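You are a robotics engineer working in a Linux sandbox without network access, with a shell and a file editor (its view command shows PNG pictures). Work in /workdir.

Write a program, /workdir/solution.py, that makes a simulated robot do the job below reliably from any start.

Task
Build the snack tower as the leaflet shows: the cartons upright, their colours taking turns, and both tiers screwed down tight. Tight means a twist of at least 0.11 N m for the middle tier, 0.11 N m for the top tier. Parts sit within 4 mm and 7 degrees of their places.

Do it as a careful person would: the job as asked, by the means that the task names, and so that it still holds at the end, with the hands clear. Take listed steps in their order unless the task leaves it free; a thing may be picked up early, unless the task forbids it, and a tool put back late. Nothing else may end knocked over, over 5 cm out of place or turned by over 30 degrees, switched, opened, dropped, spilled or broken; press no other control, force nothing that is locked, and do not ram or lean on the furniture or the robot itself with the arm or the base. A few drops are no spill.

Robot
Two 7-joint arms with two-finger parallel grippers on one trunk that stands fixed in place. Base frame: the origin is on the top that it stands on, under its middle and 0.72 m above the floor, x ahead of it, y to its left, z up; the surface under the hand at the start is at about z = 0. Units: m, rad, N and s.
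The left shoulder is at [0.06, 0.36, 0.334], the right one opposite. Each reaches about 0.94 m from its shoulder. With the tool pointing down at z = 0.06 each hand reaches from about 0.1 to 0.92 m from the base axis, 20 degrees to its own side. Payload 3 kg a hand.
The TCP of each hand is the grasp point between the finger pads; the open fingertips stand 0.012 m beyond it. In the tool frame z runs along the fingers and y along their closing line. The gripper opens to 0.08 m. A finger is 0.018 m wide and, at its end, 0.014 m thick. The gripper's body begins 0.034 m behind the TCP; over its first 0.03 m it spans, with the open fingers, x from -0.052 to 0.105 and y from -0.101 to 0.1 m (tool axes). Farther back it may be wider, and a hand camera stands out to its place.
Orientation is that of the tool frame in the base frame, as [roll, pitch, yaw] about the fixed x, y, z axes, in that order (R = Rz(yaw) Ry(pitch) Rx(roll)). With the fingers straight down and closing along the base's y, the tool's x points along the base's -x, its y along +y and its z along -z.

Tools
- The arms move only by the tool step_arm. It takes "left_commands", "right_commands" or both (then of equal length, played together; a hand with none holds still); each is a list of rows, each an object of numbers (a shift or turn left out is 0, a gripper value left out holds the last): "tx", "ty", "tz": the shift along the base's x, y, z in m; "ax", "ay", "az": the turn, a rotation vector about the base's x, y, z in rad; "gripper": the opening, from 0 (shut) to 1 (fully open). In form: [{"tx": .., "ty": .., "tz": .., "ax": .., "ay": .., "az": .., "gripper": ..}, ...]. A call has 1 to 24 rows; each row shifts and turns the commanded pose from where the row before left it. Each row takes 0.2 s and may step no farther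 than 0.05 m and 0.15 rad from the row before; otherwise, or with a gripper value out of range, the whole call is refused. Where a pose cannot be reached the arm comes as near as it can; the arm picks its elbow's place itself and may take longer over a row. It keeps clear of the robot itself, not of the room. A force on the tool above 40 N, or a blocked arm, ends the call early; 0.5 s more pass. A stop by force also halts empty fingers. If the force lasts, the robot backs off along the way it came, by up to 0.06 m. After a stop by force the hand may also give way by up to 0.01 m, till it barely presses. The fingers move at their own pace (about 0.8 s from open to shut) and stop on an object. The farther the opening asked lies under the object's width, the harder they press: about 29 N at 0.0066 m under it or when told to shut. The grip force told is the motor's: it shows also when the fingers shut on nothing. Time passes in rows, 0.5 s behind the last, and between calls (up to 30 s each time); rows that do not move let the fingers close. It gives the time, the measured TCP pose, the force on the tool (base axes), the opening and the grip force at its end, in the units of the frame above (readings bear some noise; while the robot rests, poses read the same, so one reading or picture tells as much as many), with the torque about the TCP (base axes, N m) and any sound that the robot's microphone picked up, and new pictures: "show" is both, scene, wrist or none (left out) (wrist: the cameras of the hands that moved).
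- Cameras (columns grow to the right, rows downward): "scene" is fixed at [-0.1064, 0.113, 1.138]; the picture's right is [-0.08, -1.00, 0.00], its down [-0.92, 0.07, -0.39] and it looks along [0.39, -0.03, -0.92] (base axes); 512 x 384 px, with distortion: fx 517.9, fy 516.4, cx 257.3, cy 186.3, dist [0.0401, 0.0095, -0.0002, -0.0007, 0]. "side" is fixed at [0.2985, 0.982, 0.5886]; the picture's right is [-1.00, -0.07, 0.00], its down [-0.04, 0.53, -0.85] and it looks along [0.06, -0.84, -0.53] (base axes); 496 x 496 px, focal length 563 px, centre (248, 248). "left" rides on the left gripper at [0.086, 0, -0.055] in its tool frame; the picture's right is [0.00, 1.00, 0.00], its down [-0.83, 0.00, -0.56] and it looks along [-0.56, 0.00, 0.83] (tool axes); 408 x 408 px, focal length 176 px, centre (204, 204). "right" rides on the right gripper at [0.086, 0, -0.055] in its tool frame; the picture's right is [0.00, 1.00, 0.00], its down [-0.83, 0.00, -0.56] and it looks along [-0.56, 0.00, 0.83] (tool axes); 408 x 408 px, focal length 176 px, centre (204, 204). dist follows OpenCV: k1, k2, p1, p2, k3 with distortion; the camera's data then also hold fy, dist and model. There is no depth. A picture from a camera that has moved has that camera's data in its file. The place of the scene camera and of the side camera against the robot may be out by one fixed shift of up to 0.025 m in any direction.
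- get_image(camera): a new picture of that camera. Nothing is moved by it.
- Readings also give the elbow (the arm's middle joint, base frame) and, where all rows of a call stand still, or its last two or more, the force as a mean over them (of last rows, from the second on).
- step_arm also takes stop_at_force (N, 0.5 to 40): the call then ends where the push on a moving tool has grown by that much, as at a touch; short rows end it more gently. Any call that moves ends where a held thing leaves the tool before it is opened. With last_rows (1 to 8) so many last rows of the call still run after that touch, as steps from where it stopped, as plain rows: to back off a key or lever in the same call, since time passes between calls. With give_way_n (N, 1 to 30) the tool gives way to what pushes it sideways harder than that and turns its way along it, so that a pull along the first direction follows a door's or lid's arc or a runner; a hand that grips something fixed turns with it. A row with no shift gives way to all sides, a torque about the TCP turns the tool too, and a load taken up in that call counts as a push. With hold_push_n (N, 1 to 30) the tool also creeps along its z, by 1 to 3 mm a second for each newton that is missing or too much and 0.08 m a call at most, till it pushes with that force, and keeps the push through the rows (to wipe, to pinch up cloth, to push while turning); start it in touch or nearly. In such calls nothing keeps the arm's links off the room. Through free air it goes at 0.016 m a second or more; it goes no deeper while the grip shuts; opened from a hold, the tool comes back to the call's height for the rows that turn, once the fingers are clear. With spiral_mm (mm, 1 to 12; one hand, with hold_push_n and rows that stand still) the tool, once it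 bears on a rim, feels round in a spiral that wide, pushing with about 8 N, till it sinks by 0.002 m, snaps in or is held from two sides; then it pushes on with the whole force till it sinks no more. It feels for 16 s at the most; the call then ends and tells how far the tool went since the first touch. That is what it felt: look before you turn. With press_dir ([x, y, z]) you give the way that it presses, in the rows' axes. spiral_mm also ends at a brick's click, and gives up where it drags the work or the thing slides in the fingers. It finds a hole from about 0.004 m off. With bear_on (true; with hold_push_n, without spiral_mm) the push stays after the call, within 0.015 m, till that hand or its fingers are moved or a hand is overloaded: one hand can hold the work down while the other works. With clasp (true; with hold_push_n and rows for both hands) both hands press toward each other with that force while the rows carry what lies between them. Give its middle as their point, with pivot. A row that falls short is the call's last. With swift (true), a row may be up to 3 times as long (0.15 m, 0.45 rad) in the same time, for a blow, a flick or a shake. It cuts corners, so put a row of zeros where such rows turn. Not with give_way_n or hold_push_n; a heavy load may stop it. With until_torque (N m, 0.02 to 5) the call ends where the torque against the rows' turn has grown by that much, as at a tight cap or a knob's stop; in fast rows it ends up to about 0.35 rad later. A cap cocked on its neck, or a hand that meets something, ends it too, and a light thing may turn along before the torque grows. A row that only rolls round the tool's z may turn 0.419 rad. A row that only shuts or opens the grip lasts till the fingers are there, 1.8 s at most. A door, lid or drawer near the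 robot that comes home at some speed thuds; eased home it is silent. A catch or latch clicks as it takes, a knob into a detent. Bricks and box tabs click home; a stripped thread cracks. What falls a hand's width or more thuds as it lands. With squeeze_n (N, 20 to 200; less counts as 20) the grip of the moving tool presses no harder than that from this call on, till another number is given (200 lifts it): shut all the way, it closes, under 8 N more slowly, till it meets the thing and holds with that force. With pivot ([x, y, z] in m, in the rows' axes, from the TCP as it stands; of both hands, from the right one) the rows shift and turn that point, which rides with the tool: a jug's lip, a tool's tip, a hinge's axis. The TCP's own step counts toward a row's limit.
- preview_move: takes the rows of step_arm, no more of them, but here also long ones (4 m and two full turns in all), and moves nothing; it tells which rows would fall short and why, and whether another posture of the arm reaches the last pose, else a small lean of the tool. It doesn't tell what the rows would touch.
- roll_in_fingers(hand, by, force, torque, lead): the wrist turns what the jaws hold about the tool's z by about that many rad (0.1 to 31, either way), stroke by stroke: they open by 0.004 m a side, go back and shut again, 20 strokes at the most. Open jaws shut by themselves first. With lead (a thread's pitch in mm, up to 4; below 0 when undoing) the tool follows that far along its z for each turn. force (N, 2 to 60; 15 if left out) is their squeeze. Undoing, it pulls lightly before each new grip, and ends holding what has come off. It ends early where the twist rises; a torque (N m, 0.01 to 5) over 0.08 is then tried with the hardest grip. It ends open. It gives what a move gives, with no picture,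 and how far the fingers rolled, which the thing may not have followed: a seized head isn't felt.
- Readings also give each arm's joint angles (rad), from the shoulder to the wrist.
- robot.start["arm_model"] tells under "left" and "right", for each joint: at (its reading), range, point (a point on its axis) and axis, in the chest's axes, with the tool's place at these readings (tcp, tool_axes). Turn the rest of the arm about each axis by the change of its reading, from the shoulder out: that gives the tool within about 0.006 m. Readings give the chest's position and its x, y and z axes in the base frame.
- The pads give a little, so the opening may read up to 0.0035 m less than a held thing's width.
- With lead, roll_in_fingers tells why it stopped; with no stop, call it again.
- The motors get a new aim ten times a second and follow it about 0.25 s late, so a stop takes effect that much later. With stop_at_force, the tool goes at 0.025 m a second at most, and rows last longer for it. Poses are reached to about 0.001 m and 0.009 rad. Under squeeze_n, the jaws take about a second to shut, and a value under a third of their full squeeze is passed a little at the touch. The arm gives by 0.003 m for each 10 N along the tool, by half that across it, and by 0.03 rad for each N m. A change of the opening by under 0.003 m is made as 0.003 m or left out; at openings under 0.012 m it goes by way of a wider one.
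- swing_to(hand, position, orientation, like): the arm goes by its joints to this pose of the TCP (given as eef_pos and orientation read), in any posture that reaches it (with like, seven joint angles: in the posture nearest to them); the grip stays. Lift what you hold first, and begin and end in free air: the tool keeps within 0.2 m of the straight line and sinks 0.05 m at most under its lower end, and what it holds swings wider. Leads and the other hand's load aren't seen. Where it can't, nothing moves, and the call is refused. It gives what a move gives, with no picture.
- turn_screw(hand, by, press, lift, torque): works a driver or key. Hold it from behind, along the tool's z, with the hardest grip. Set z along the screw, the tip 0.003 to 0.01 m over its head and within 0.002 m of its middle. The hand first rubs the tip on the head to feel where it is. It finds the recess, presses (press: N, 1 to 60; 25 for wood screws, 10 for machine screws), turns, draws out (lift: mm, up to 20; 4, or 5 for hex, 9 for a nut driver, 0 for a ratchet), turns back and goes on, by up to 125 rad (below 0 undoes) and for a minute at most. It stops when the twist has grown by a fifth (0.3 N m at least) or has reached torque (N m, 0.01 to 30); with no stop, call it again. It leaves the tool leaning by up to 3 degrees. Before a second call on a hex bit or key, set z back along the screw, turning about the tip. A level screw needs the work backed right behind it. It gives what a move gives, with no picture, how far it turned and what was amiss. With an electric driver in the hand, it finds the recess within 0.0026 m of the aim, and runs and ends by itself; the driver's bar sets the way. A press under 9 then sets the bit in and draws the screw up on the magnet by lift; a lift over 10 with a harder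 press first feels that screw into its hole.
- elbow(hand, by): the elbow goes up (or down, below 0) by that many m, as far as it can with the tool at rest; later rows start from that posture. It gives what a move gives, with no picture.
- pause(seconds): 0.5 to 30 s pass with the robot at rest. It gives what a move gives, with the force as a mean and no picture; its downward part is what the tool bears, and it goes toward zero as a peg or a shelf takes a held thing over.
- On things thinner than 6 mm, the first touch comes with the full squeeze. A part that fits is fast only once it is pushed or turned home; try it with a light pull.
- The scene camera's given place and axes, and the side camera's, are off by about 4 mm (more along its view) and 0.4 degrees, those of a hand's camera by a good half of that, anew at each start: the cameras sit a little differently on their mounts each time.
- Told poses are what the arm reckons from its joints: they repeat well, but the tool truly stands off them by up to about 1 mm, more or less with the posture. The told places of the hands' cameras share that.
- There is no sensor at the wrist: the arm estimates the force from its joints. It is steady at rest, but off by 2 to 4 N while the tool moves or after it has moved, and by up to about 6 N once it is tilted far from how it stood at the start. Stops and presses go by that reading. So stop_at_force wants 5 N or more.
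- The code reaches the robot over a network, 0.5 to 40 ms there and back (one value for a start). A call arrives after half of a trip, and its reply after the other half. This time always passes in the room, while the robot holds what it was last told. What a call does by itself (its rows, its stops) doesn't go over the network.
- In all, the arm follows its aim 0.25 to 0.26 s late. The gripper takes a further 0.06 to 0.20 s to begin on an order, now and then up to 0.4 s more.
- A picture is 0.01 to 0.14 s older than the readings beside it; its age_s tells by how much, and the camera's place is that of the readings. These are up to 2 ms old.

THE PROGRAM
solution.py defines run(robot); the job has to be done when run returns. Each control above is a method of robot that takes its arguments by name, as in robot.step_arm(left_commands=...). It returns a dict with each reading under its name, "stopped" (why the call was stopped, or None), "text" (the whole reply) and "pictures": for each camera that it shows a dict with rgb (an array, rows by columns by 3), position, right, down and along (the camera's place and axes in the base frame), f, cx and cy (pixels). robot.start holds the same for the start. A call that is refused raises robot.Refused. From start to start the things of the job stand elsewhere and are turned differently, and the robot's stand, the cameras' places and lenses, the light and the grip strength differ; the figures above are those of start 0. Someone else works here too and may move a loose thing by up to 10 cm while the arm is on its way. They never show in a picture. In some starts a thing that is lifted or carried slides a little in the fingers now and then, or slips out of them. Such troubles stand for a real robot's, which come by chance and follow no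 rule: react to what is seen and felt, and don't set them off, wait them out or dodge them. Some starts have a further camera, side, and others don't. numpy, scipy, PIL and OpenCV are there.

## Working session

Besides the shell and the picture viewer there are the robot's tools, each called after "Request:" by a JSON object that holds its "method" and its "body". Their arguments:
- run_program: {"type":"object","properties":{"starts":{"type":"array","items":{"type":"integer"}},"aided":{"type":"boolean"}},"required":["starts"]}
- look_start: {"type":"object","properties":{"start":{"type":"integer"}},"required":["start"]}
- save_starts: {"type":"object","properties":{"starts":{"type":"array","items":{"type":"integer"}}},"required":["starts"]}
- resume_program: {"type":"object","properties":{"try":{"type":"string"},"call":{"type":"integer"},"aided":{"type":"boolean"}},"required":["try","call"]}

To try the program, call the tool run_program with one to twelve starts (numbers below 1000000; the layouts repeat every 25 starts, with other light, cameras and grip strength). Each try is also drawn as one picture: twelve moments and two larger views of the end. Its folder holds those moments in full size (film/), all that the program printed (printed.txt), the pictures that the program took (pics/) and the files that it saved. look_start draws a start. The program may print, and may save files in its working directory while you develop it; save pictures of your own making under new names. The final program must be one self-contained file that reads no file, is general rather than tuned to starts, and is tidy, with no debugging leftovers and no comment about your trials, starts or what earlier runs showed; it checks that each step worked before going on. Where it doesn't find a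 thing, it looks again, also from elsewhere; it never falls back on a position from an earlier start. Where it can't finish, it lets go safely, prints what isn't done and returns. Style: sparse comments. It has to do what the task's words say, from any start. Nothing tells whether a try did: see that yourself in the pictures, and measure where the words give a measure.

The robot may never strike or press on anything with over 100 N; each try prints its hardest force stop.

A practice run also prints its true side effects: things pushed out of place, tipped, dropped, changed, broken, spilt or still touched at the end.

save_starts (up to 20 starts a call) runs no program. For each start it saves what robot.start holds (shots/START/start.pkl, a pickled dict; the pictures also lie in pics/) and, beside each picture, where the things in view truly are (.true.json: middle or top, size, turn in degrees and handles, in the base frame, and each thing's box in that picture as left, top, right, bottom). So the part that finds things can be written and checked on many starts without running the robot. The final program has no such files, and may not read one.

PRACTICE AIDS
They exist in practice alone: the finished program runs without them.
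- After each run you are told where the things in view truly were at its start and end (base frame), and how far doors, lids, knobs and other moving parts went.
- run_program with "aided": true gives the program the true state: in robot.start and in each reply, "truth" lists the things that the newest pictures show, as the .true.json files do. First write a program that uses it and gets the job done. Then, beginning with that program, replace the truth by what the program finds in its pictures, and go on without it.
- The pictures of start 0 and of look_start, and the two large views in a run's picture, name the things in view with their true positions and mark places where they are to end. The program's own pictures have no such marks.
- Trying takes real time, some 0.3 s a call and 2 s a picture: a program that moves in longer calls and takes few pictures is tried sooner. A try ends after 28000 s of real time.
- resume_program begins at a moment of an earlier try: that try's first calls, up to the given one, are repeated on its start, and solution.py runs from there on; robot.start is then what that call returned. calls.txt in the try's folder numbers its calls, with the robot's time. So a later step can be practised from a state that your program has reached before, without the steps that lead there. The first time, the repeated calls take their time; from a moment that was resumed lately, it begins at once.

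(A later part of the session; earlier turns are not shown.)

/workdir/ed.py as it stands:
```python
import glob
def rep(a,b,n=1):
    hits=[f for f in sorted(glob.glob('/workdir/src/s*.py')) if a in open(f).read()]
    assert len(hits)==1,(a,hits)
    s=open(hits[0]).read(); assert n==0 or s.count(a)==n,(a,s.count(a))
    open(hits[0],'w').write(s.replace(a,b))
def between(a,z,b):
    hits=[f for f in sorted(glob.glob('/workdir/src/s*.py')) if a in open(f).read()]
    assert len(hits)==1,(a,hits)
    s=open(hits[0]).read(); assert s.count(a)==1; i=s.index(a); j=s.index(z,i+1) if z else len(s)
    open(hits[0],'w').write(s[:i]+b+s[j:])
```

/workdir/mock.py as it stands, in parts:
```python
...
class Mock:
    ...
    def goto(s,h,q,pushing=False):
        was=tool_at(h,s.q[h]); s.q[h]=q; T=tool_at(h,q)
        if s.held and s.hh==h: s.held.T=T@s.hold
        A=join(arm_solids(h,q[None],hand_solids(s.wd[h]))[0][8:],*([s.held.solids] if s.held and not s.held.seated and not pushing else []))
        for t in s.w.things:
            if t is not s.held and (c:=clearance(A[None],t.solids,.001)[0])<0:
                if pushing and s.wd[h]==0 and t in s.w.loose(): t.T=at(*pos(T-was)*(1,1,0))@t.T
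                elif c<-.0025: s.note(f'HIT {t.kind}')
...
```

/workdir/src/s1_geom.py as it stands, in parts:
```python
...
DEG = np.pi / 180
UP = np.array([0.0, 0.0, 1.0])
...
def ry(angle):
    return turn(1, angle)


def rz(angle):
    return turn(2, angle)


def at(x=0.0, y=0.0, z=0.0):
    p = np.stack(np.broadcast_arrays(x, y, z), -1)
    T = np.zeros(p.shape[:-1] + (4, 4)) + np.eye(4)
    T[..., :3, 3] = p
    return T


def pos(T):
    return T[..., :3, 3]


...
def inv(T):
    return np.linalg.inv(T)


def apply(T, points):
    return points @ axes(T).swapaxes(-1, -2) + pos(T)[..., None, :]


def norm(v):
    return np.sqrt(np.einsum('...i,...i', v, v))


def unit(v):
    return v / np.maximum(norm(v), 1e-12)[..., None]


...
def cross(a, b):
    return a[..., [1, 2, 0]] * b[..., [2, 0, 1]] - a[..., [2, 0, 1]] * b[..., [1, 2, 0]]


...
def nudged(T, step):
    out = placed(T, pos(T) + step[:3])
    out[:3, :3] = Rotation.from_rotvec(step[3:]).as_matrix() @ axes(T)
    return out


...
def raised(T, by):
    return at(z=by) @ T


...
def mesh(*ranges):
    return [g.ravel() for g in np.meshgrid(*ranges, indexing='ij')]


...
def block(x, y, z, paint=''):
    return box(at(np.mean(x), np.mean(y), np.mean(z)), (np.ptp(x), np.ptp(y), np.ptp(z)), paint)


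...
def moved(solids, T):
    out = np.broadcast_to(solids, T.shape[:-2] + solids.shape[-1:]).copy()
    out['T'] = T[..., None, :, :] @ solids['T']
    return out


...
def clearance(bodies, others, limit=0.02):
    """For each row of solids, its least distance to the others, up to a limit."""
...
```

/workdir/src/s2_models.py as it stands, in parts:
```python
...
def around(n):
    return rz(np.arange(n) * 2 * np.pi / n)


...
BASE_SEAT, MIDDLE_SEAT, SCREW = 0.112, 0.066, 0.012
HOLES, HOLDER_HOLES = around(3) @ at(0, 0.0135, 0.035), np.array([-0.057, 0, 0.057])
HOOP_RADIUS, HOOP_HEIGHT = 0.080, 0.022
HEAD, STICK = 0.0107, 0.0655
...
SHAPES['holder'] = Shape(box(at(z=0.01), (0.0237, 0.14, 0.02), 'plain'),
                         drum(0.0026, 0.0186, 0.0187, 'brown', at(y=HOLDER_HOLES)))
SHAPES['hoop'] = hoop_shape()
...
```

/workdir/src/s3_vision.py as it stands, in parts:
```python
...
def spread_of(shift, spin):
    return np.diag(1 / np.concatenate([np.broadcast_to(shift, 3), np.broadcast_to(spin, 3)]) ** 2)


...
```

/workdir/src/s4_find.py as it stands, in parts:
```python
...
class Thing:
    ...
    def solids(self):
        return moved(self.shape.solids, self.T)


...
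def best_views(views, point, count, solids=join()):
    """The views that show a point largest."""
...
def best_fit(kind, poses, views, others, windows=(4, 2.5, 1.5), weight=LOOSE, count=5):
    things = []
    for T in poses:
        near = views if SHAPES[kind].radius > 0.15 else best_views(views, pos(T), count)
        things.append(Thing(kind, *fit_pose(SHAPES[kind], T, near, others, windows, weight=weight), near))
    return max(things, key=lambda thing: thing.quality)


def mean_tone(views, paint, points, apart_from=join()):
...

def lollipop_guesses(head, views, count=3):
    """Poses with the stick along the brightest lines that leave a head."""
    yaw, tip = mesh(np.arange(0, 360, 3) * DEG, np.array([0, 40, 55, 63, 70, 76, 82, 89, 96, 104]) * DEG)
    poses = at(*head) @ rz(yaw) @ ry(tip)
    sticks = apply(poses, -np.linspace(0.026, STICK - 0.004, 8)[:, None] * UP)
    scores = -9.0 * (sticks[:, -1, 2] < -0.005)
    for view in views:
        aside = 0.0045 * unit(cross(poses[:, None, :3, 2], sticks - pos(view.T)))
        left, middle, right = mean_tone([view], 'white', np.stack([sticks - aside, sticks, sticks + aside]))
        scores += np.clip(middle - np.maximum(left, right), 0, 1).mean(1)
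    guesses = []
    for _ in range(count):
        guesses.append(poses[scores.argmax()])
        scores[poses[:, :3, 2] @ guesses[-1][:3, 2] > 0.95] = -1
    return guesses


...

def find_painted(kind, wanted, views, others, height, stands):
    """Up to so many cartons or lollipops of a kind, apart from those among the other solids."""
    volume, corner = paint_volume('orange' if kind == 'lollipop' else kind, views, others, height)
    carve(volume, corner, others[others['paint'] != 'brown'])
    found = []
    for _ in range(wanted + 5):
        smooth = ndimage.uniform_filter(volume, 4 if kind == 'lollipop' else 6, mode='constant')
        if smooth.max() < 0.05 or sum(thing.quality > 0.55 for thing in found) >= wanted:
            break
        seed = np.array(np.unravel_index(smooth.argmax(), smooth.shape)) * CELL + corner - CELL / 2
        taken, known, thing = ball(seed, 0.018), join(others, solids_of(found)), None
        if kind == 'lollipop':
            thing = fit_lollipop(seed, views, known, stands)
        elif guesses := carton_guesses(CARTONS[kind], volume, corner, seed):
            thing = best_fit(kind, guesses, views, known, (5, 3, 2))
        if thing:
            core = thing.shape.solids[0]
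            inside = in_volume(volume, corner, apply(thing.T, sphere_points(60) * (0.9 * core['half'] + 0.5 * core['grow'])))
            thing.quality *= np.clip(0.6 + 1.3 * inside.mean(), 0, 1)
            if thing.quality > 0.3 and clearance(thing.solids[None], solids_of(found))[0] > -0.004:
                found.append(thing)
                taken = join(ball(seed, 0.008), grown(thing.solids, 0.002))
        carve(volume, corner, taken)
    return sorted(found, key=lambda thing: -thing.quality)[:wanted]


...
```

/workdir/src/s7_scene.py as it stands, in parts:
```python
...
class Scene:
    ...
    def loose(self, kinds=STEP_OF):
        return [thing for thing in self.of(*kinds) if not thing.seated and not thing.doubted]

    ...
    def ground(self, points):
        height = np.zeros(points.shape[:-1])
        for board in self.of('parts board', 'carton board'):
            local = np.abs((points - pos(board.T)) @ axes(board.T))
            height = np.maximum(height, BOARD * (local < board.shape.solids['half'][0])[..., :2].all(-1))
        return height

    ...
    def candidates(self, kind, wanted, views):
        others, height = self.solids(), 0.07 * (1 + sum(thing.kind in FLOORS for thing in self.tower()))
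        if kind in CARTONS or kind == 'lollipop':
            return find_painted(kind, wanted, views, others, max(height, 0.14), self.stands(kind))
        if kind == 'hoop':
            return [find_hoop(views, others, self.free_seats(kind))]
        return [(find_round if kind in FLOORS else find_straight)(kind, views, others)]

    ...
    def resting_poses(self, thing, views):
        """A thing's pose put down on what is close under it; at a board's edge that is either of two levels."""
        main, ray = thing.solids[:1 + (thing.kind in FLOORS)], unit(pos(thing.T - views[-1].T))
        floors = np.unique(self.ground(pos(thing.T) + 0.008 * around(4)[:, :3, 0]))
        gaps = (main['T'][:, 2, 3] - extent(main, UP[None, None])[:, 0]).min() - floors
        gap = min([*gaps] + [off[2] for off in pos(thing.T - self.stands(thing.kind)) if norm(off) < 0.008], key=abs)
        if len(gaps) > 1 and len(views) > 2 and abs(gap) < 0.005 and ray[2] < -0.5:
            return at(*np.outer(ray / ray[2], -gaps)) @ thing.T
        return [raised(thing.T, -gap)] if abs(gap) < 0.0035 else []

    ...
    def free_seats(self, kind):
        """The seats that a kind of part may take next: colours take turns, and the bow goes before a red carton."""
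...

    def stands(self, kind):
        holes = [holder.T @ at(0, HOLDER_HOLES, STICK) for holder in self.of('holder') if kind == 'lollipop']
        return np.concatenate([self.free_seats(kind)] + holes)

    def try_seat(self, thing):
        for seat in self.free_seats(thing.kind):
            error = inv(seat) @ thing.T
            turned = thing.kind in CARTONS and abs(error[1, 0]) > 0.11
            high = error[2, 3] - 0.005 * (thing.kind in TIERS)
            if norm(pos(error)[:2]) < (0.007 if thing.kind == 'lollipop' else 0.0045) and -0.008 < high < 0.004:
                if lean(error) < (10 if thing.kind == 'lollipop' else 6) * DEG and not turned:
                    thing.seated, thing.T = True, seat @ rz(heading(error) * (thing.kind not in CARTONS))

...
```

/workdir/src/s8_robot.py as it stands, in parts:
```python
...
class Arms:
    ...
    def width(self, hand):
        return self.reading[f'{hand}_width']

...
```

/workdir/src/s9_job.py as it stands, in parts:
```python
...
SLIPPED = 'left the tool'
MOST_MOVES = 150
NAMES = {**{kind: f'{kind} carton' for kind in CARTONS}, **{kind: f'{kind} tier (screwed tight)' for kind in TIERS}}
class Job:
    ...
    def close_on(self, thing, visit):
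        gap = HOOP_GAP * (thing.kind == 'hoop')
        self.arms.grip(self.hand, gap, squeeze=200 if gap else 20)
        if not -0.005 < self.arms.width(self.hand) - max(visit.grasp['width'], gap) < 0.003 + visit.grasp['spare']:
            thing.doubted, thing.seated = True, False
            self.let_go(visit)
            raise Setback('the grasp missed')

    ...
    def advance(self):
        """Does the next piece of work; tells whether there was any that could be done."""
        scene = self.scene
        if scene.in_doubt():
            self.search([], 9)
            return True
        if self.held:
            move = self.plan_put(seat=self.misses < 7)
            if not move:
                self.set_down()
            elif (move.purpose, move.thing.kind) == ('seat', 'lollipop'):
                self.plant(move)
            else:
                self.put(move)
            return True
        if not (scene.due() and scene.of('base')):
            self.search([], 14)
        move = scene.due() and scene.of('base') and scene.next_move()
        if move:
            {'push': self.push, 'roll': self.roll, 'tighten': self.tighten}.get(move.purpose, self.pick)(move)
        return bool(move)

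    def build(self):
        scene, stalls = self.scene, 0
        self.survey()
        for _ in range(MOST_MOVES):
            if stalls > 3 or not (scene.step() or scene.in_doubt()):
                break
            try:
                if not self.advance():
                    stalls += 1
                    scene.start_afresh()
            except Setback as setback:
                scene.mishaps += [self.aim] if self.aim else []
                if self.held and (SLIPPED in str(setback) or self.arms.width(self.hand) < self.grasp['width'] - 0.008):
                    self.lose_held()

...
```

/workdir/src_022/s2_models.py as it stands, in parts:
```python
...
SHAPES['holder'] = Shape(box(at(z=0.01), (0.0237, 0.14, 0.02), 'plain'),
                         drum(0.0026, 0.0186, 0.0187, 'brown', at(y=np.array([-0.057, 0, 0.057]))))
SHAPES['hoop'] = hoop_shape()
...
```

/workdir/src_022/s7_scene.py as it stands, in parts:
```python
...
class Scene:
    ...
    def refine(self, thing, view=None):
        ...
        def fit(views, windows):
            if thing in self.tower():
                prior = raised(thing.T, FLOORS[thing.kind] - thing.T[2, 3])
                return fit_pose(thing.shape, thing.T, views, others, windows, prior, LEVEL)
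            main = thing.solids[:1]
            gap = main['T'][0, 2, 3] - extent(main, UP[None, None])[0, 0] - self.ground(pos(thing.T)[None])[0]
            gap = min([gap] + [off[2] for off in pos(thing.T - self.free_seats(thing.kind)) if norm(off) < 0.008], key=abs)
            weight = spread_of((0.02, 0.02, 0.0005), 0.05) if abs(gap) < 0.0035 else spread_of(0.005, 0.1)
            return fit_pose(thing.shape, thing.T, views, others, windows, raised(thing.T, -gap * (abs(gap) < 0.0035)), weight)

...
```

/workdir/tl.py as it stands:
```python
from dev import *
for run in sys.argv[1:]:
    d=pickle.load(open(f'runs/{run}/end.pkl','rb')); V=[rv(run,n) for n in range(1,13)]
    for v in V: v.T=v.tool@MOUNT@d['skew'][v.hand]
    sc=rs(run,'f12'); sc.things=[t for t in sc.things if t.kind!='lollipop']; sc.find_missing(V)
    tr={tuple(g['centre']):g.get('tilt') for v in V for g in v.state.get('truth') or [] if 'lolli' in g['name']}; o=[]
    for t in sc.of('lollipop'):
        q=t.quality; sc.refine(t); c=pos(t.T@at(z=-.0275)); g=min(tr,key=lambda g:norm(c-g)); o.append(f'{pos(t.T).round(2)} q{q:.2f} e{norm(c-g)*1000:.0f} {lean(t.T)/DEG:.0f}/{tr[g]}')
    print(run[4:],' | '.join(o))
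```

```bash
cd /workdir && grep -h -A9 'MOVE aside lol.* w4 ' runs/025*/out.txt runs/027*/out.txt | grep 'g0.0' | grep -o 'w[0-9.]* *$' | tr '\n' ' '; echo; sed -n '28,107p' mock.py | cut -c1-260
```

```text
w3.0  w3.0  
                if c[:,2].max()<.005: continue
                px=c[:,:2]/np.maximum(c[:,2:],.002)*176+204; a=np.clip(px.min(0)-1,0,408).astype(int); b=np.clip(px.max(0)+2,0,408).astype(int); sl=slice(a[1],b[1]),slice(a[0],b[0]); d=D[sl].reshape(-1,3)
                if not len(d): continue
                en,lv=[x[:,0] for x in ray_spans(eye,d,sol[k:k+1])]; hit=(en<lv)&(en>0)&(en<Z[sl].ravel()+.003*(o['half'][2]<.0002 and o['round']))
                p=apply(inv(o['T']),eye+d[hit]*en[hit,None]); n=np.eye(3)[(np.abs(p)-o['half']).argmax(1)]*np.sign(p) if o['half'].any() else unit(p)
                if o['round']: n=np.where((np.abs(p[:,2])>o['half'][2]-1e-6)[:,None],UP*np.sign(p[:,2:]),unit(p*(1,1,0)))
                col=np.zeros((len(p),3))+RGB['gold' if kind=='base' and k<2 else o['paint'] or {'lollipop':'orange','hand':'white'}.get(kind,'beige')]
                if kind in CARTONS: col[(np.abs(n[:,1])>.5)&(np.hypot(p[:,0],p[:,2]+.185*CARTONS[kind][2])<.3*CARTONS[kind][0])]=(215,205,185)
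                m=hit.reshape(Z[sl].shape); Z[sl][m]=en[hit]; im[sl][m]=col*(.75+.25*n@axes(o['T']).T@(.3,.2,.93))[:,None]
        im=cv2.GaussianBlur(im,None,.8)+s.rng.normal(0,1.5,im.shape)
        return dict(pictures={camera:dict(rgb=im.clip(0,255).astype(np.uint8),position=eye,right=C[:3,0],down=C[:3,1],along=C[:3,2],f=176,cx=204,cy=204)})
    def goto(s,h,q,pushing=False):
        was=tool_at(h,s.q[h]); s.q[h]=q; T=tool_at(h,q)
        if s.held and s.hh==h: s.held.T=T@s.hold
        A=join(arm_solids(h,q[None],hand_solids(s.wd[h]))[0][8:],*([s.held.solids] if s.held and not s.held.seated and not pushing else []))
        for t in s.w.things:
            if t is not s.held and (c:=clearance(A[None],t.solids,.001)[0])<0:
                if pushing and s.wd[h]==0 and t in s.w.loose(): t.T=at(*pos(T-was)*(1,1,0))@t.T
                elif c<-.0025: s.note(f'HIT {t.kind}')
    def drop(s):
        t,s.held=s.held,None; step=STEP_OF[t.kind]
        if t.seated: return
        for seat in (s.w.carrier(t.kind).T@step.seats):
            e=inv(seat)@t.T
            if norm(pos(e)[:2])<.004 and -.004<e[2,3]<step.release+.004: t.seated=True; t.T=raised(seat@rz(heading(e)),.0045*(t.kind in TIERS)); return
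        if t.kind=='lollipop': t.T=at(*pos(t.T))@rz(np.arctan2(t.T[1,2],t.T[0,2]))@ry(82*DEG)
        low=t.solids[:1]; gap=low['T'][0,2,3]-extent(low,UP[None,None])[0,0]-s.w.ground(pos(t.T)[None])[0]
        if gap>.02:
            s.note('FELL '+t.kind)
            for r in np.arange(0,.2,.002):
                p=pos(t.T)*(1,1,0)+rz(s.rng.uniform(0,7))[:3,0]*r; T=at(*p)@at(z=s.w.ground(p[None])[0])@rz(s.rng.uniform(0,7))
                T=T@at(z=CARTONS[t.kind][1]/2)@rx(np.pi/2) if t.kind in CARTONS else T@at(z=HEAD)@ry(82*DEG) if t.kind=='lollipop' else T
                if clearance(moved(t.shape.solids,raised(T,.003))[None],s.w.solids(t))[0]>.001: break
            t.T=T
        else: t.T=raised(t.T,-gap)
    def trouble(s,h):
        if not SEED: return
        if s.held and not s.held.seated and s.rng.random()<.04:
            s.hold=at(s.rng.normal(0,.002),0,s.rng.uniform(0,.004))@ry(s.rng.normal(0,.12)*(1,.4)[s.held.kind not in CARTONS])@s.hold; s.held.T=tool_at(h,s.q[h])@s.hold; s.note('slid '+s.held.kind)
        if s.held and not s.held.seated and s.rng.random()<.025: s.note('slip '+s.held.kind); s.drop(); s.wd[h]=0; return 'the held thing left the tool'
        if s.moves and s.rng.random()<.015:
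            t=min(s.w.loose()+s.w.of('base'),key=lambda t:norm(pos(t.T-tool_at(h,s.q[h])))+9*(t is s.held)); grp=s.w.tower() if t.kind=='base' else [t]
            for _ in range(50):
                M=at(*pos(t.T)+rz(s.rng.uniform(0,7))[:3,0]*s.rng.uniform(.03,.1))@rz(s.rng.normal(0,.2))@at(*-pos(t.T))
                if s.w.ground(pos(M@t.T)[None])==s.w.ground(pos(t.T)[None]) and clearance(moved(solids_of(grp),raised(M,.004))[None],join(s.w.solids(*grp),moved(hand_solids(.08),tool_at(h,s.q[h]))))[0]>.003:
                    for g in grp: g.T=M@g.T
                    s.moves-=1; s.note('moved '+t.kind); break
    def swing_to(s,hand,position,orientation,like):
        for q in np.linspace(s.q[hand],like,8)[1:]: s.goto(hand,q)
        return s.reply(s.trouble(hand))
    def pause(s,seconds): return s.reply()
    def step_arm(s,left_commands=(),right_commands=(),until_torque=None,swift=False,stop_at_force=None,**k):
        s.tq=0
        for h,rows in (('left',left_commands),('right',right_commands)):
            if len(rows)>24: raise s.Refused('too many rows')
            for r in rows:
                w=np.array([r.get(n,0) for n in ('tx','ty','tz','ax','ay','az')],float); T=tool_at(h,s.q[h])
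                if norm(w[:3])>.05*(1+2*swift) or norm(w[3:])>(.45 if swift else .419 if not w[:5].any() else .15): raise s.Refused('row too long')
                if s.held and s.held.kind in TIERS and until_torque:
                    s.held.seated=True
                    if s.held.turned>18.8 and w[5]<0: s.tq=.5; return s.reply('stopped in row 1: the torque')
                    s.held.turned-=w[5]; w[2]=w[5]*.0015/6.283
                q=s.q[h]
                for aim in [nudged(T,w*f) for f in (.25,.5,.75,1,1,1)]: J,e=jacobian(h,q,aim); q=q+J@np.linalg.solve(J.T@J+1e-6*np.eye(6),e)
                if joint_margin(q)<0: s.note('LIMIT'); return s.reply()
                s.goto(h,q,bool(stop_at_force))
                if 'gripper' in r:
                    if r['gripper']>0.07:
                        if s.held and s.hh==h: s.drop()
                        s.wd[h]=r['gripper']*.08
                    elif not s.held:
                        jaw=moved(block((-.004,.004),(-s.wd[h]/2,s.wd[h]/2),(-.002,.008)),T); s.wd[h]=0
                        for t in s.w.of(*STEP_OF):
                            if clearance(jaw[None],t.solids)[0]<0:
                                s.held,s.hh,s.hold=t,h,inv(T)@t.T; s.wd[h]={'hoop':.005,'middle':.0298,'top':.039,'lollipop':.0197}.get(t.kind) or float(CARTONS[t.kind][np.abs(s.hold[1,:3]).argmax()])
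                                if t.kind!='hoop': s.hold[1,3]=0
        return s.reply()
camera_skew=lambda *a: np.eye(4)
R=Mock(); run(R); L=open('out.txt').read()
print(S,SEED,'left:',[t.kind for t in R.w.loose()],'turned',[round(t.turned) for t in R.w.of(*TIERS)],'calls',R.t,'setbacks',L.count('SETBACK'),'aside',L.count('PUT aside'),'push',L.count('MOVE push'),R.notes,f'{time.time()-_T0:.0f}s')
```

View /workdir/v/a.png

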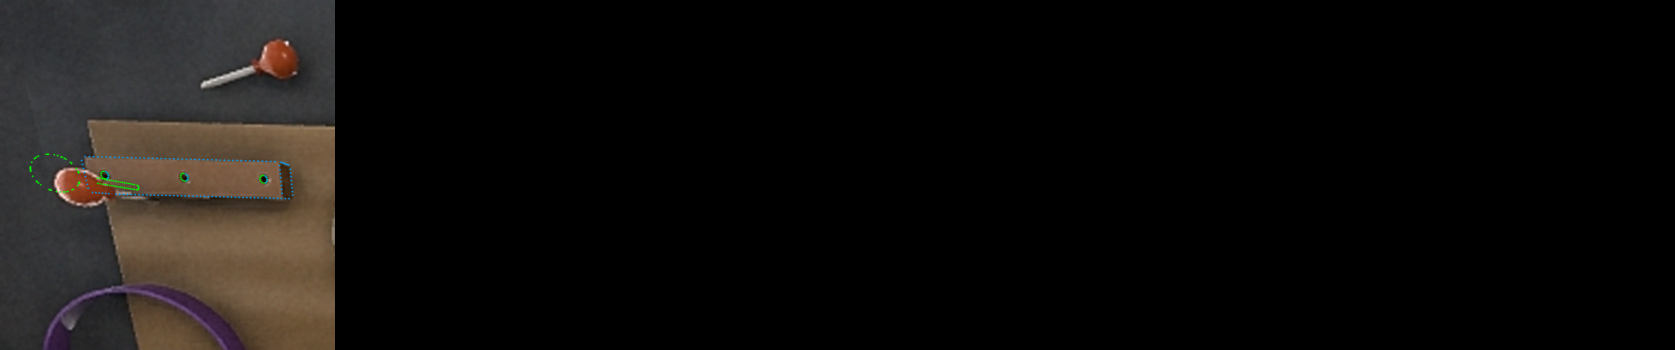

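```bash
cd /workdir && export OMP_NUM_THREADS=1 && python - <<'E'
from ed import *
rep("at(y=HOLDER_HOLES)))","at(y=np.array([-0.057, 0, 0.057]))))")
rep("HOLES, HOLDER_HOLES = around(3) @ at(0, 0.0135, 0.035), np.array([-0.057, 0, 0.057])\n","HOLES = around(3) @ at(0, 0.0135, 0.035)\n")
between("    def stands(self, kind):","    def try_seat","")
rep("self.stands(kind))","self.free_seats(kind))")
rep("self.stands(thing.kind))","self.free_seats(thing.kind))")
between("def lollipop_guesses(","def find_painted",'''def lollipop_guesses(head, views, leans, count=3):
    """Poses with the stick along the brightest lines that leave a head."""
    yaw, tip = mesh(np.arange(0, 360, 3) * DEG, leans)
    poses = at(*head) @ rz(yaw) @ ry(tip)
    sticks = apply(poses, -np.linspace(0.026, STICK - 0.004, 8)[:, None] * UP)
    scores = -9.0 * (sticks[:, -1, 2] < -0.005)
    for view in best_views(views, head, 5):
        aside = 0.0045 * unit(cross(poses[:, None, :3, 2], sticks - pos(view.T)))
        left, middle, right = mean_tone([view], 'white', np.stack([sticks - aside, sticks, sticks + aside]))
        scores += np.clip(middle - np.maximum(left, right), 0, 1).mean(1)
    guesses = []
    for _ in range(count):
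        guesses.append(poses[scores.argmax()])
        scores[poses[:, :3, 2] @ guesses[-1][:3, 2] > 0.95] = -1
    return guesses


def fit_lollipop(head, views, others, seats):
    """A lollipop with its head near a point: that rests on something, or else the stick stands in a hole or on the ground."""
    leans = np.array([40, 55, 63, 70, 76, 82, 89, 96, 104]) * DEG
    thing = best_fit('lollipop', lollipop_guesses(head, views, leans), views, others, (5, 3, 2))
    below, above = clearance(moved(thing.shape.solids[:1], raised(thing.T, np.array([-0.006, 0.007]))), others)
    if below > 0.001 and 0.027 < thing.T[2, 3]:
        leans = np.arccos(np.minimum((thing.T[2, 3] - np.linspace(0, 0.012, 5)) / STICK, 1))
        thing = best_fit('lollipop', lollipop_guesses(pos(thing.T), views, leans), views, others, (5, 3, 2))
        thing.quality *= 0.9 if pos(thing.T @ at(z=-STICK))[2] < 0.016 else 0.6
    thing.quality *= 1 if above > -0.002 else 0.6
    seated = [best_fit('lollipop', [T], views, others, (7, 4, 2), spread_of(0.003, 0.04))
              for T in seats if norm(pos(T) - head) < 0.02]
    return max([thing] + seated, key=lambda thing: thing.quality)


''')
rep("height, stands):","height, seats):"); rep("known, stands)","known, seats)")
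rep("""        if not -0.005 < self.arms.width(self.hand) - max(visit.grasp['width'], gap) < 0.003 + visit.grasp['spare']:
""","""        width = max(visit.grasp['width'], gap)
        if not max(width - 0.005, 0.001) < self.arms.width(self.hand) < width + 0.003 + visit.grasp['spare']:
""")
rep("""            {'push': self.push, 'roll': self.roll, 'tighten': self.tighten}.get(move.purpose, self.pick)(move)
""","""            {'push': self.push, 'roll': self.roll, 'tighten': self.tighten}.get(move.purpose, self.pick)(move)
            # Should the same have to be done again, it is better done otherwise.
            scene.mishaps += [self.aim] * (move.purpose != 'seat')
""")
rep("self.arms.width(self.hand) < self.grasp['width'] - 0.008)","self.arms.width(self.hand) < 0.5 * self.grasp['width'])")
rep("MOST_MOVES = 150","MOST_MOVES = 260")
s=open('mock.py').read()
s=s.replace("(-.002,.008)),T)","(-.002,.012)),T)").replace("block((-.004,.004)","block((-.007,.007)").replace("'lollipop':.0197}","'lollipop':.0197 if norm(pos(s.hold))<.02 else .003}")
s=s.replace("if t.kind!='hoop': s.hold[1,3]=0","""if t.kind=='lollipop':
                                    d=float(np.clip(-pos(s.hold)@s.hold[:3,2],-1,0))*(s.wd[h]<.01); H=s.hold@at(z=d); z=H[:3,2]; s.hold=nudged(H,np.r_[0,0,0,unit(cross(z,z*(1,0,1)))*abs(np.arcsin(z[1]))])@at(z=-d)
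                                if t.kind!='hoop': s.hold[1,3]=0""")
s=s.replace("if pushing and s.wd[h]==0 and t in s.w.loose(): t.T=at(*pos(T-was)*(1,1,0))@t.T","""if pushing and s.wd[h]==0 and t in s.w.loose():
                    if t.kind=='lollipop' and pushing!=10:
                        if pushing==20: e=at(*pos(t.T@at(z=-STICK))); t.T=e@rz(cross(t.T[:3,2],pos(T-was))[2]/2/STICK)@inv(e)@t.T; t.T[2,3]=s.w.ground(pos(t.T))+HEAD
                    else: t.T=at(*pos(T-was)*(1,1,0))@t.T""").replace("s.goto(h,q,bool(stop_at_force))","s.goto(h,q,stop_at_force)")
open('mock.py','w').write(s)
E
python tl.py 027_start32; grep 'MOVE\|PUT\|SETB\|MOCK\|FOUND\|CRASH' runs/m6/out.txt | tail -64 | head -42 | cut -c1-150
```

```text
start32 [ 0.22 -0.43  0.01] q0.90 e2 83/82 | [ 0.32 -0.54  0.06] q0.57 e25 26/4
SETBACK things are not where they were
 PUT seat pink[0.257 0.052 0.203] lean 81 -> [ 0.274 -0.065  0.145] lean 0 right cost 5.7 w38 tilt 71 [0.0s]
SETBACK things are not where they were
 PUT seat pink[ 0.219 -0.016  0.251] lean 80 -> [ 0.274 -0.065  0.145] lean 0 right cost 6.7 w38 tilt 70 [0.0s]
SETBACK things are not where they were
 PUT aside pink[0.257 0.052 0.203] lean 81 -> [ 0.46  -0.474  0.017] lean 90 right cost 3.7 w38 tilt 19 [2.3s]
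MOVE seat pink[ 0.46  -0.474  0.017] lean 88 -> [ 0.274 -0.065  0.145] lean 0 right cost 6.2 w38 tilt 2/90 [0.7s] real 138
 PUT seat pink[ 0.46  -0.474  0.133] lean 89 -> [ 0.274 -0.065  0.145] lean 0 right cost 5.9 w38 tilt 92 [0.0s]
MOCK slip pink
MOCK FELL pink
SETBACK the held thing left the tool
 FOUND [0.4s] pink[0.36 0.01 0.01] q0.95 missing {'side table': 1}
MOVE seat pink[0.363 0.007 0.009] lean 90 -> [ 0.274 -0.065  0.145] lean 0 right cost 7.1 w38 tilt 0/90 [1.1s] real 141
 PUT seat pink[0.363 0.007 0.124] lean 91 -> [ 0.274 -0.065  0.145] lean 0 right cost 6.2 w38 tilt 90 [0.0s]
SETBACK things are not where they were
 PUT aside pink[ 0.309 -0.108  0.254] lean 100 -> [ 0.46  -0.474  0.017] lean 90 right cost 3.5 w38 tilt 0 [2.4s]
MOVE seat pink[ 0.46  -0.474  0.016] lean 90 -> [ 0.274 -0.065  0.145] lean 0 right cost 6.7 w38 tilt 50/40 [1.0s] real 147
 PUT seat pink[ 0.46  -0.474  0.133] lean 90 -> [ 0.274 -0.065  0.145] lean 0 right cost 4.7 w38 tilt 40 [0.0s]
MOCK HIT middle
MOCK FELL pink
 FOUND [0.4s] pink[ 0.38 -0.05  0.01] q0.95 missing {'side table': 1}
MOVE seat pink[ 0.377 -0.048  0.009] lean 90 -> [ 0.275 -0.066  0.145] lean 0 right cost 8.1 w38 tilt 0/90 [1.0s] real 151
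 PUT aside pink[ 0.378 -0.047  0.124] lean 90 -> [0.4   0.026 0.009] lean 90 right cost 3.6 w38 tilt 0 [1.8s]
MOVE seat pink[0.4   0.026 0.009] lean 91 -> [ 0.275 -0.066  0.145] lean 0 left cost 2.8 w38 tilt 41/50 [0.5s] real 155
 PUT seat pink[0.401 0.025 0.125] lean 91 -> [ 0.275 -0.066  0.145] lean 0 left cost 0.5 w38 tilt 49 [0.0s]
MOCK slid pink
MOCK slip pink
MOCK FELL pink
SETBACK the held thing left the tool
 FOUND [0.5s] pink[0.2  0.05 0.01] q0.93 missing {'side table': 1}
MOVE aside pink[0.201 0.054 0.009] lean 90 -> [ 0.46  -0.474  0.016] lean 90 right cost 4.4 w56 tilt 10/10 [24.0s] real 181
 PUT aside pink[0.201 0.055 0.124] lean 90 -> [ 0.36  -0.294  0.016] lean 90 right cost 3.9 w56 tilt 10 [1.7s]
MOVE seat pink[ 0.36  -0.294  0.017] lean 90 -> [ 0.275 -0.066  0.145] lean 0 left cost 3.4 w38 tilt 50/40 [0.6s] real 186
 PUT seat pink[ 0.36  -0.294  0.133] lean 91 -> [ 0.275 -0.066  0.145] lean 0 left cost 1.1 w38 tilt 40 [0.0s]
MOCK HIT middle
MOCK FELL pink
 FOUND [0.5s] pink[ 0.35 -0.02  0.01] q0.94 missing {'side table': 1}
MOVE aside pink[ 0.351 -0.018  0.009] lean 91 -> [ 0.46  -0.474  0.017] lean 90 right cost 4.3 w56 tilt 10/10 [25.0s] real 215
 PUT aside pink[ 0.351 -0.018  0.125] lean 91 -> [ 0.36  -0.294  0.017] lean 90 right cost 3.8 w56 tilt 10 [1.9s]
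MOVE seat pink[ 0.36  -0.294  0.017] lean 89 -> [ 0.274 -0.065  0.145] lean 0 left cost 3.0 w38 tilt 49/40 [0.7s] real 219
 PUT seat pink[ 0.36  -0.294  0.133] lean 90 -> [ 0.274 -0.065  0.145] lean 0 left cost 1.1 w38 tilt 40 [0.0s]
MOCK HIT middle
```

```bash
cd /workdir && export OMP_NUM_THREADS=1 && grep -v '^   ' runs/m6/out.txt | sed -n '/MOVE seat middle/,$p' | head -32 | cut -c1-200
```

```text
MOVE seat middle[ 0.243 -0.316  0.008] lean 0 -> [ 0.252 -0.108  0.116] lean 0 left cost 0.3 w30 tilt 0/0 [0.1s] real 44
  look v95 0.2s middle q0.91 d(-0.1 0.1 0.0|0.0 0.0 -0.1) err(-0.0 0.0 0.0) tilt 0.0/0;
  look v96 0.2s middle q0.91 d(0.0 -0.0 -0.0|0.0 0.0 0.0) err(0.0 -0.0 -0.0) tilt 0.0/0;
MOCK slid middle
  look v97 1.4s hold q0.10 (-0.0 0.0 0.0|-0.0 -0.0 -0.0) err(-3.8 -1.3 3.9) tilt 0.5/1;
 PUT seat middle[ 0.243 -0.316  0.154] lean 0 -> [ 0.252 -0.108  0.116] lean 0 left cost 0.0 w30 tilt 0 [0.0s]
  look v98 1.8s hold q0.11 (-0.0 0.0 0.0|-0.0 0.0 -0.0) err(2.1 -3.4 4.0) tilt 0.6/2; base q0.84 d(0.0 0.0 0.0|0.0 0.0 -0.0) err(-0.0 0.2 0.4) tilt 0.0/0;
  look v99 2.0s hold q0.10 (-0.0 0.0 0.0|0.0 0.0 0.0) err(2.1 -3.4 3.9) tilt 0.0/1; base q0.86 d(-0.0 0.0 0.0|0.0 0.0 0.0) err(-0.1 0.2 0.4) tilt 0.0/0;
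  look v100 2.0s hold q0.10 (-0.0 -0.0 0.0|0.0 0.0 -0.0) err(2.1 -3.4 3.9) tilt 0.0/1;
MOVE seat pink[0.329 0.202 0.035] lean 1 -> [ 0.274 -0.066  0.145] lean 0 left cost 0.3 w38 tilt 10/10 [0.5s] real 54
  look v102 0.1s pink q0.94 d(-0.0 -0.0 0.0|0.1 0.0 0.1) err(-0.0 -0.1 0.2) tilt 0.5/0;
  look v103 0.1s pink q0.95 d(0.0 -0.0 -0.1|0.1 0.0 0.2) err(-0.0 -0.1 0.1) tilt 0.4/0;
  look v104 0.1s hold q0.88 (0.0 -0.0 0.1|0.0 0.1 0.9) err(0.0 -0.1 -0.0) tilt 0.7/1;
 PUT seat pink[0.331 0.2   0.15 ] lean 1 -> [ 0.274 -0.066  0.145] lean 0 left cost 0.0 w38 tilt 10 [0.0s]
  look v105 0.2s hold q0.86 (0.0 -0.0 0.1|0.0 -0.0 0.8) err(0.0 0.1 -0.0) tilt 0.6/1; middle q0.77 d(-0.1 0.9 0.0|0.0 0.0 -0.1) err(0.5 0.1 3.2) tilt 0.0/1;
  look v106 0.2s hold q0.79 (0.3 0.0 0.1|-0.0 0.8 0.3) err(0.2 0.3 -0.1) tilt 0.8/0; middle q0.77 d(0.1 -0.2 0.0|0.0 0.0 -0.0) err(0.6 -0.1 3.2) tilt 0.0/1;
  look v107 0.2s hold q0.82 (-0.0 0.0 0.1|-0.1 -0.1 0.3) err(0.0 0.0 -0.0) tilt 0.9/1;
MOCK HIT middle
MOCK FELL pink
  look v108 0.2s pink q0.82 d(0.0 0.0 0.0|0.0 0.0 0.0) err(-60.1 -61.5 136.0) tilt 0.0/90; DOUBT pink[ 0.27 -0.07  0.14]
  look v109 0.1s DOUBT pink[ 0.27 -0.07  0.14]
  look v110 0.1s DOUBT pink[ 0.27 -0.07  0.14]
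  look v111 0.2s DOUBT pink[ 0.27 -0.07  0.14]
 FOUND [0.5s] pink[ 0.33 -0.    0.01] q0.97 missing {'side table': 1}
MOVE aside pink[0.378 0.034 0.009] lean 90 -> [0.4   0.114 0.017] lean 90 left cost 4.6 w56 tilt 1/0 [1.7s] real 58
  look v112 0.2s pink q0.96 d(-0.0 0.0 0.0|0.2 0.2 -0.0) err(-0.0 -0.0 0.1) tilt 90.6/91;
  look v113 0.2s pink q0.94 d(0.0 0.0 -0.1|0.5 0.3 0.2) err(-0.0 -0.0 0.0) tilt 91.2/91;
  look v114 0.2s hold q0.79 (0.1 -0.0 0.1|0.0 0.1 0.0) err(0.1 0.1 -0.1) tilt 89.7/90;
 PUT aside pink[0.379 0.034 0.125] lean 90 -> [0.4   0.114 0.017] lean 90 left cost 3.5 w56 tilt 0 [0.1s]
  look v115 0.1s hold q0.93 (0.1 -0.0 0.1|0.0 0.1 0.0) err(-0.1 0.0 -0.1) tilt 89.5/90;
MOCK slid pink
  look v116 0.6s hold q0.93 (1.2 0.0 3.1|0.0 11.7 0.0) err(-0.1 0.1 -0.0) tilt 90.0/90; DOUBT lollipop[0.4  0.22 0.03]
```

```bash
cd /workdir && wc -l src/*.py && cat src/s8_robot.py
```

```text
   234 src/s1_geom.py
   141 src/s2_models.py
   166 src/s3_vision.py
   365 src/s4_find.py
   114 src/s5_arm.py
   345 src/s6_plan.py
   399 src/s7_scene.py
   103 src/s8_robot.py
   466 src/s9_job.py
  2333 total


# ---------------------------------------------------------------- driving the robot

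class Setback(Exception):
    """A step went otherwise than planned; the job goes on from what is seen next."""


class Refusal(Setback):
    """A move could not be made."""


class Arms:
    def __init__(self, robot):
        self.robot, self.reading = robot, dict(robot.start)
        self.bias = {hand: np.zeros(6) for hand in HANDS}
        self.skew = {hand: np.eye(4) for hand in HANDS}

    def call(self, name, **arguments):
        try:
            reply = getattr(self.robot, name)(**arguments)
        except self.robot.Refused as refusal:
            raise Refusal(f'{name} was refused: {refusal}') from None
        self.reading.update(reply)
        return reply.get('stopped')

    def play(self, hand, rows, **options):
        return self.call('step_arm', **{f'{hand}_commands': rows}, **options)

    def q(self, hand):
        return np.array(self.reading[f'{hand}_joint angles'])

    def width(self, hand):
        return self.reading[f'{hand}_width']

    def told(self, hand):
        roll, pitch, yaw = self.reading[f'{hand}_orientation']
        return at(*self.reading[f'{hand}_eef_pos']) @ rz(yaw) @ ry(pitch) @ rx(roll)

    def tool(self, hand):
        """The tool's pose as its camera's data have it."""
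        return nudged(self.told(hand), self.bias[hand])

    def picture(self, hand):
        self.call('get_image', camera=hand)
        picture, other = self.reading['pictures'][hand], OTHER[hand]
        blockers = join(moved(grown(hand_solids(self.width(hand))[:6], 0.002), self.tool(hand)), *FOOT.values(),
                        arm_solids(other, self.q(other)[None], hand_solids(self.width(other)))[0])
        view = View(picture, blockers, self.skew[hand])
        self.bias[hand] = offset(view.tool, self.told(hand))
        return picture, view

    def step(self, goals, shift, spin=0.1, **options):
        """Straight moves of one hand or both in rows of at most that size; tells why they stopped, if they did."""
        ways = {hand: offset(goal, self.tool(hand)) for hand, goal in goals.items()}
        count = max(int(max(norm(way[:3]) / shift, norm(way[3:]) / spin)) + 1 for way in ways.values())
        for left in range(count, 0, -24):
            rows = {f'{hand}_commands': [row(way / count)] * min(left, 24) for hand, way in ways.items()}
            if stopped := self.call('step_arm', **rows, **options):
                return stopped
        return None

    def feel(self, hand, start, goal, force=6.0):
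        """Gets onto the line between two poses and creeps along it till its end or a touch; gives the way left."""
        way, direction = offset(goal, self.tool(hand)), unit(pos(goal - start))
        along = np.r_[direction * (way[:3] @ direction), 0, 0, 0]
        count = int(np.clip(norm(along) / 0.0028 + 1, 1, 22))
        rows = [row((way - along) / 2)] * 2 + [row(along / count)] * count
        self.play(hand, rows, stop_at_force=force)
        return pos(goal - self.tool(hand)) @ direction

    def grip(self, hand, width, squeeze=20):
        if width == 0 or abs(width - self.width(hand)) > 0.001:
            self.play(hand, [{'gripper': float(np.clip(width / 0.08, 0, 1))}], squeeze_n=squeeze)

    def swing(self, hand, q):
        """Goes to a posture by the joints, in pieces that stay near a straight line and that the robot accepts."""
        start = self.q(hand)
        path = pos(tool_at(hand, np.linspace(start, q, 13)))
        bulge, sag = norm(path - np.linspace(path[0], path[-1], 13)).max(), path[::12, 2].min() - path[:, 2].min()
        if bulge < 0.15 and sag < 0.035:
            with contextlib.suppress(Refusal):
                return self.swing_at_once(hand, q)
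        if np.abs(q - start).max() < 0.25:
            return self.arrive(hand, tool_at(hand, q), self.step({hand: tool_at(hand, q)}, 0.012))
        self.swing(hand, (start + q) / 2)
        return self.swing(hand, q)

    def swing_at_once(self, hand, q):
        T = nudged(tool_at(hand, q), -self.bias[hand])
        angles = np.array([np.arctan2(T[2, 1], T[2, 2]), -np.arcsin(np.clip(T[2, 0], -1, 1)), heading(T)])
        stopped = self.call('swing_to', hand=hand, position=pos(T).tolist(), orientation=angles.tolist(), like=q.tolist())
        self.arrive(hand, tool_at(hand, q), stopped)

    def arrive(self, hand, T, stopped):
        if stopped:
            raise Setback(stopped)
        if norm(pos(T - self.tool(hand))) > 0.01:
            raise Refusal('a swing fell short')


def row(step):
    return dict(zip(('tx', 'ty', 'tz', 'ax', 'ay', 'az'), map(float, step)))
```

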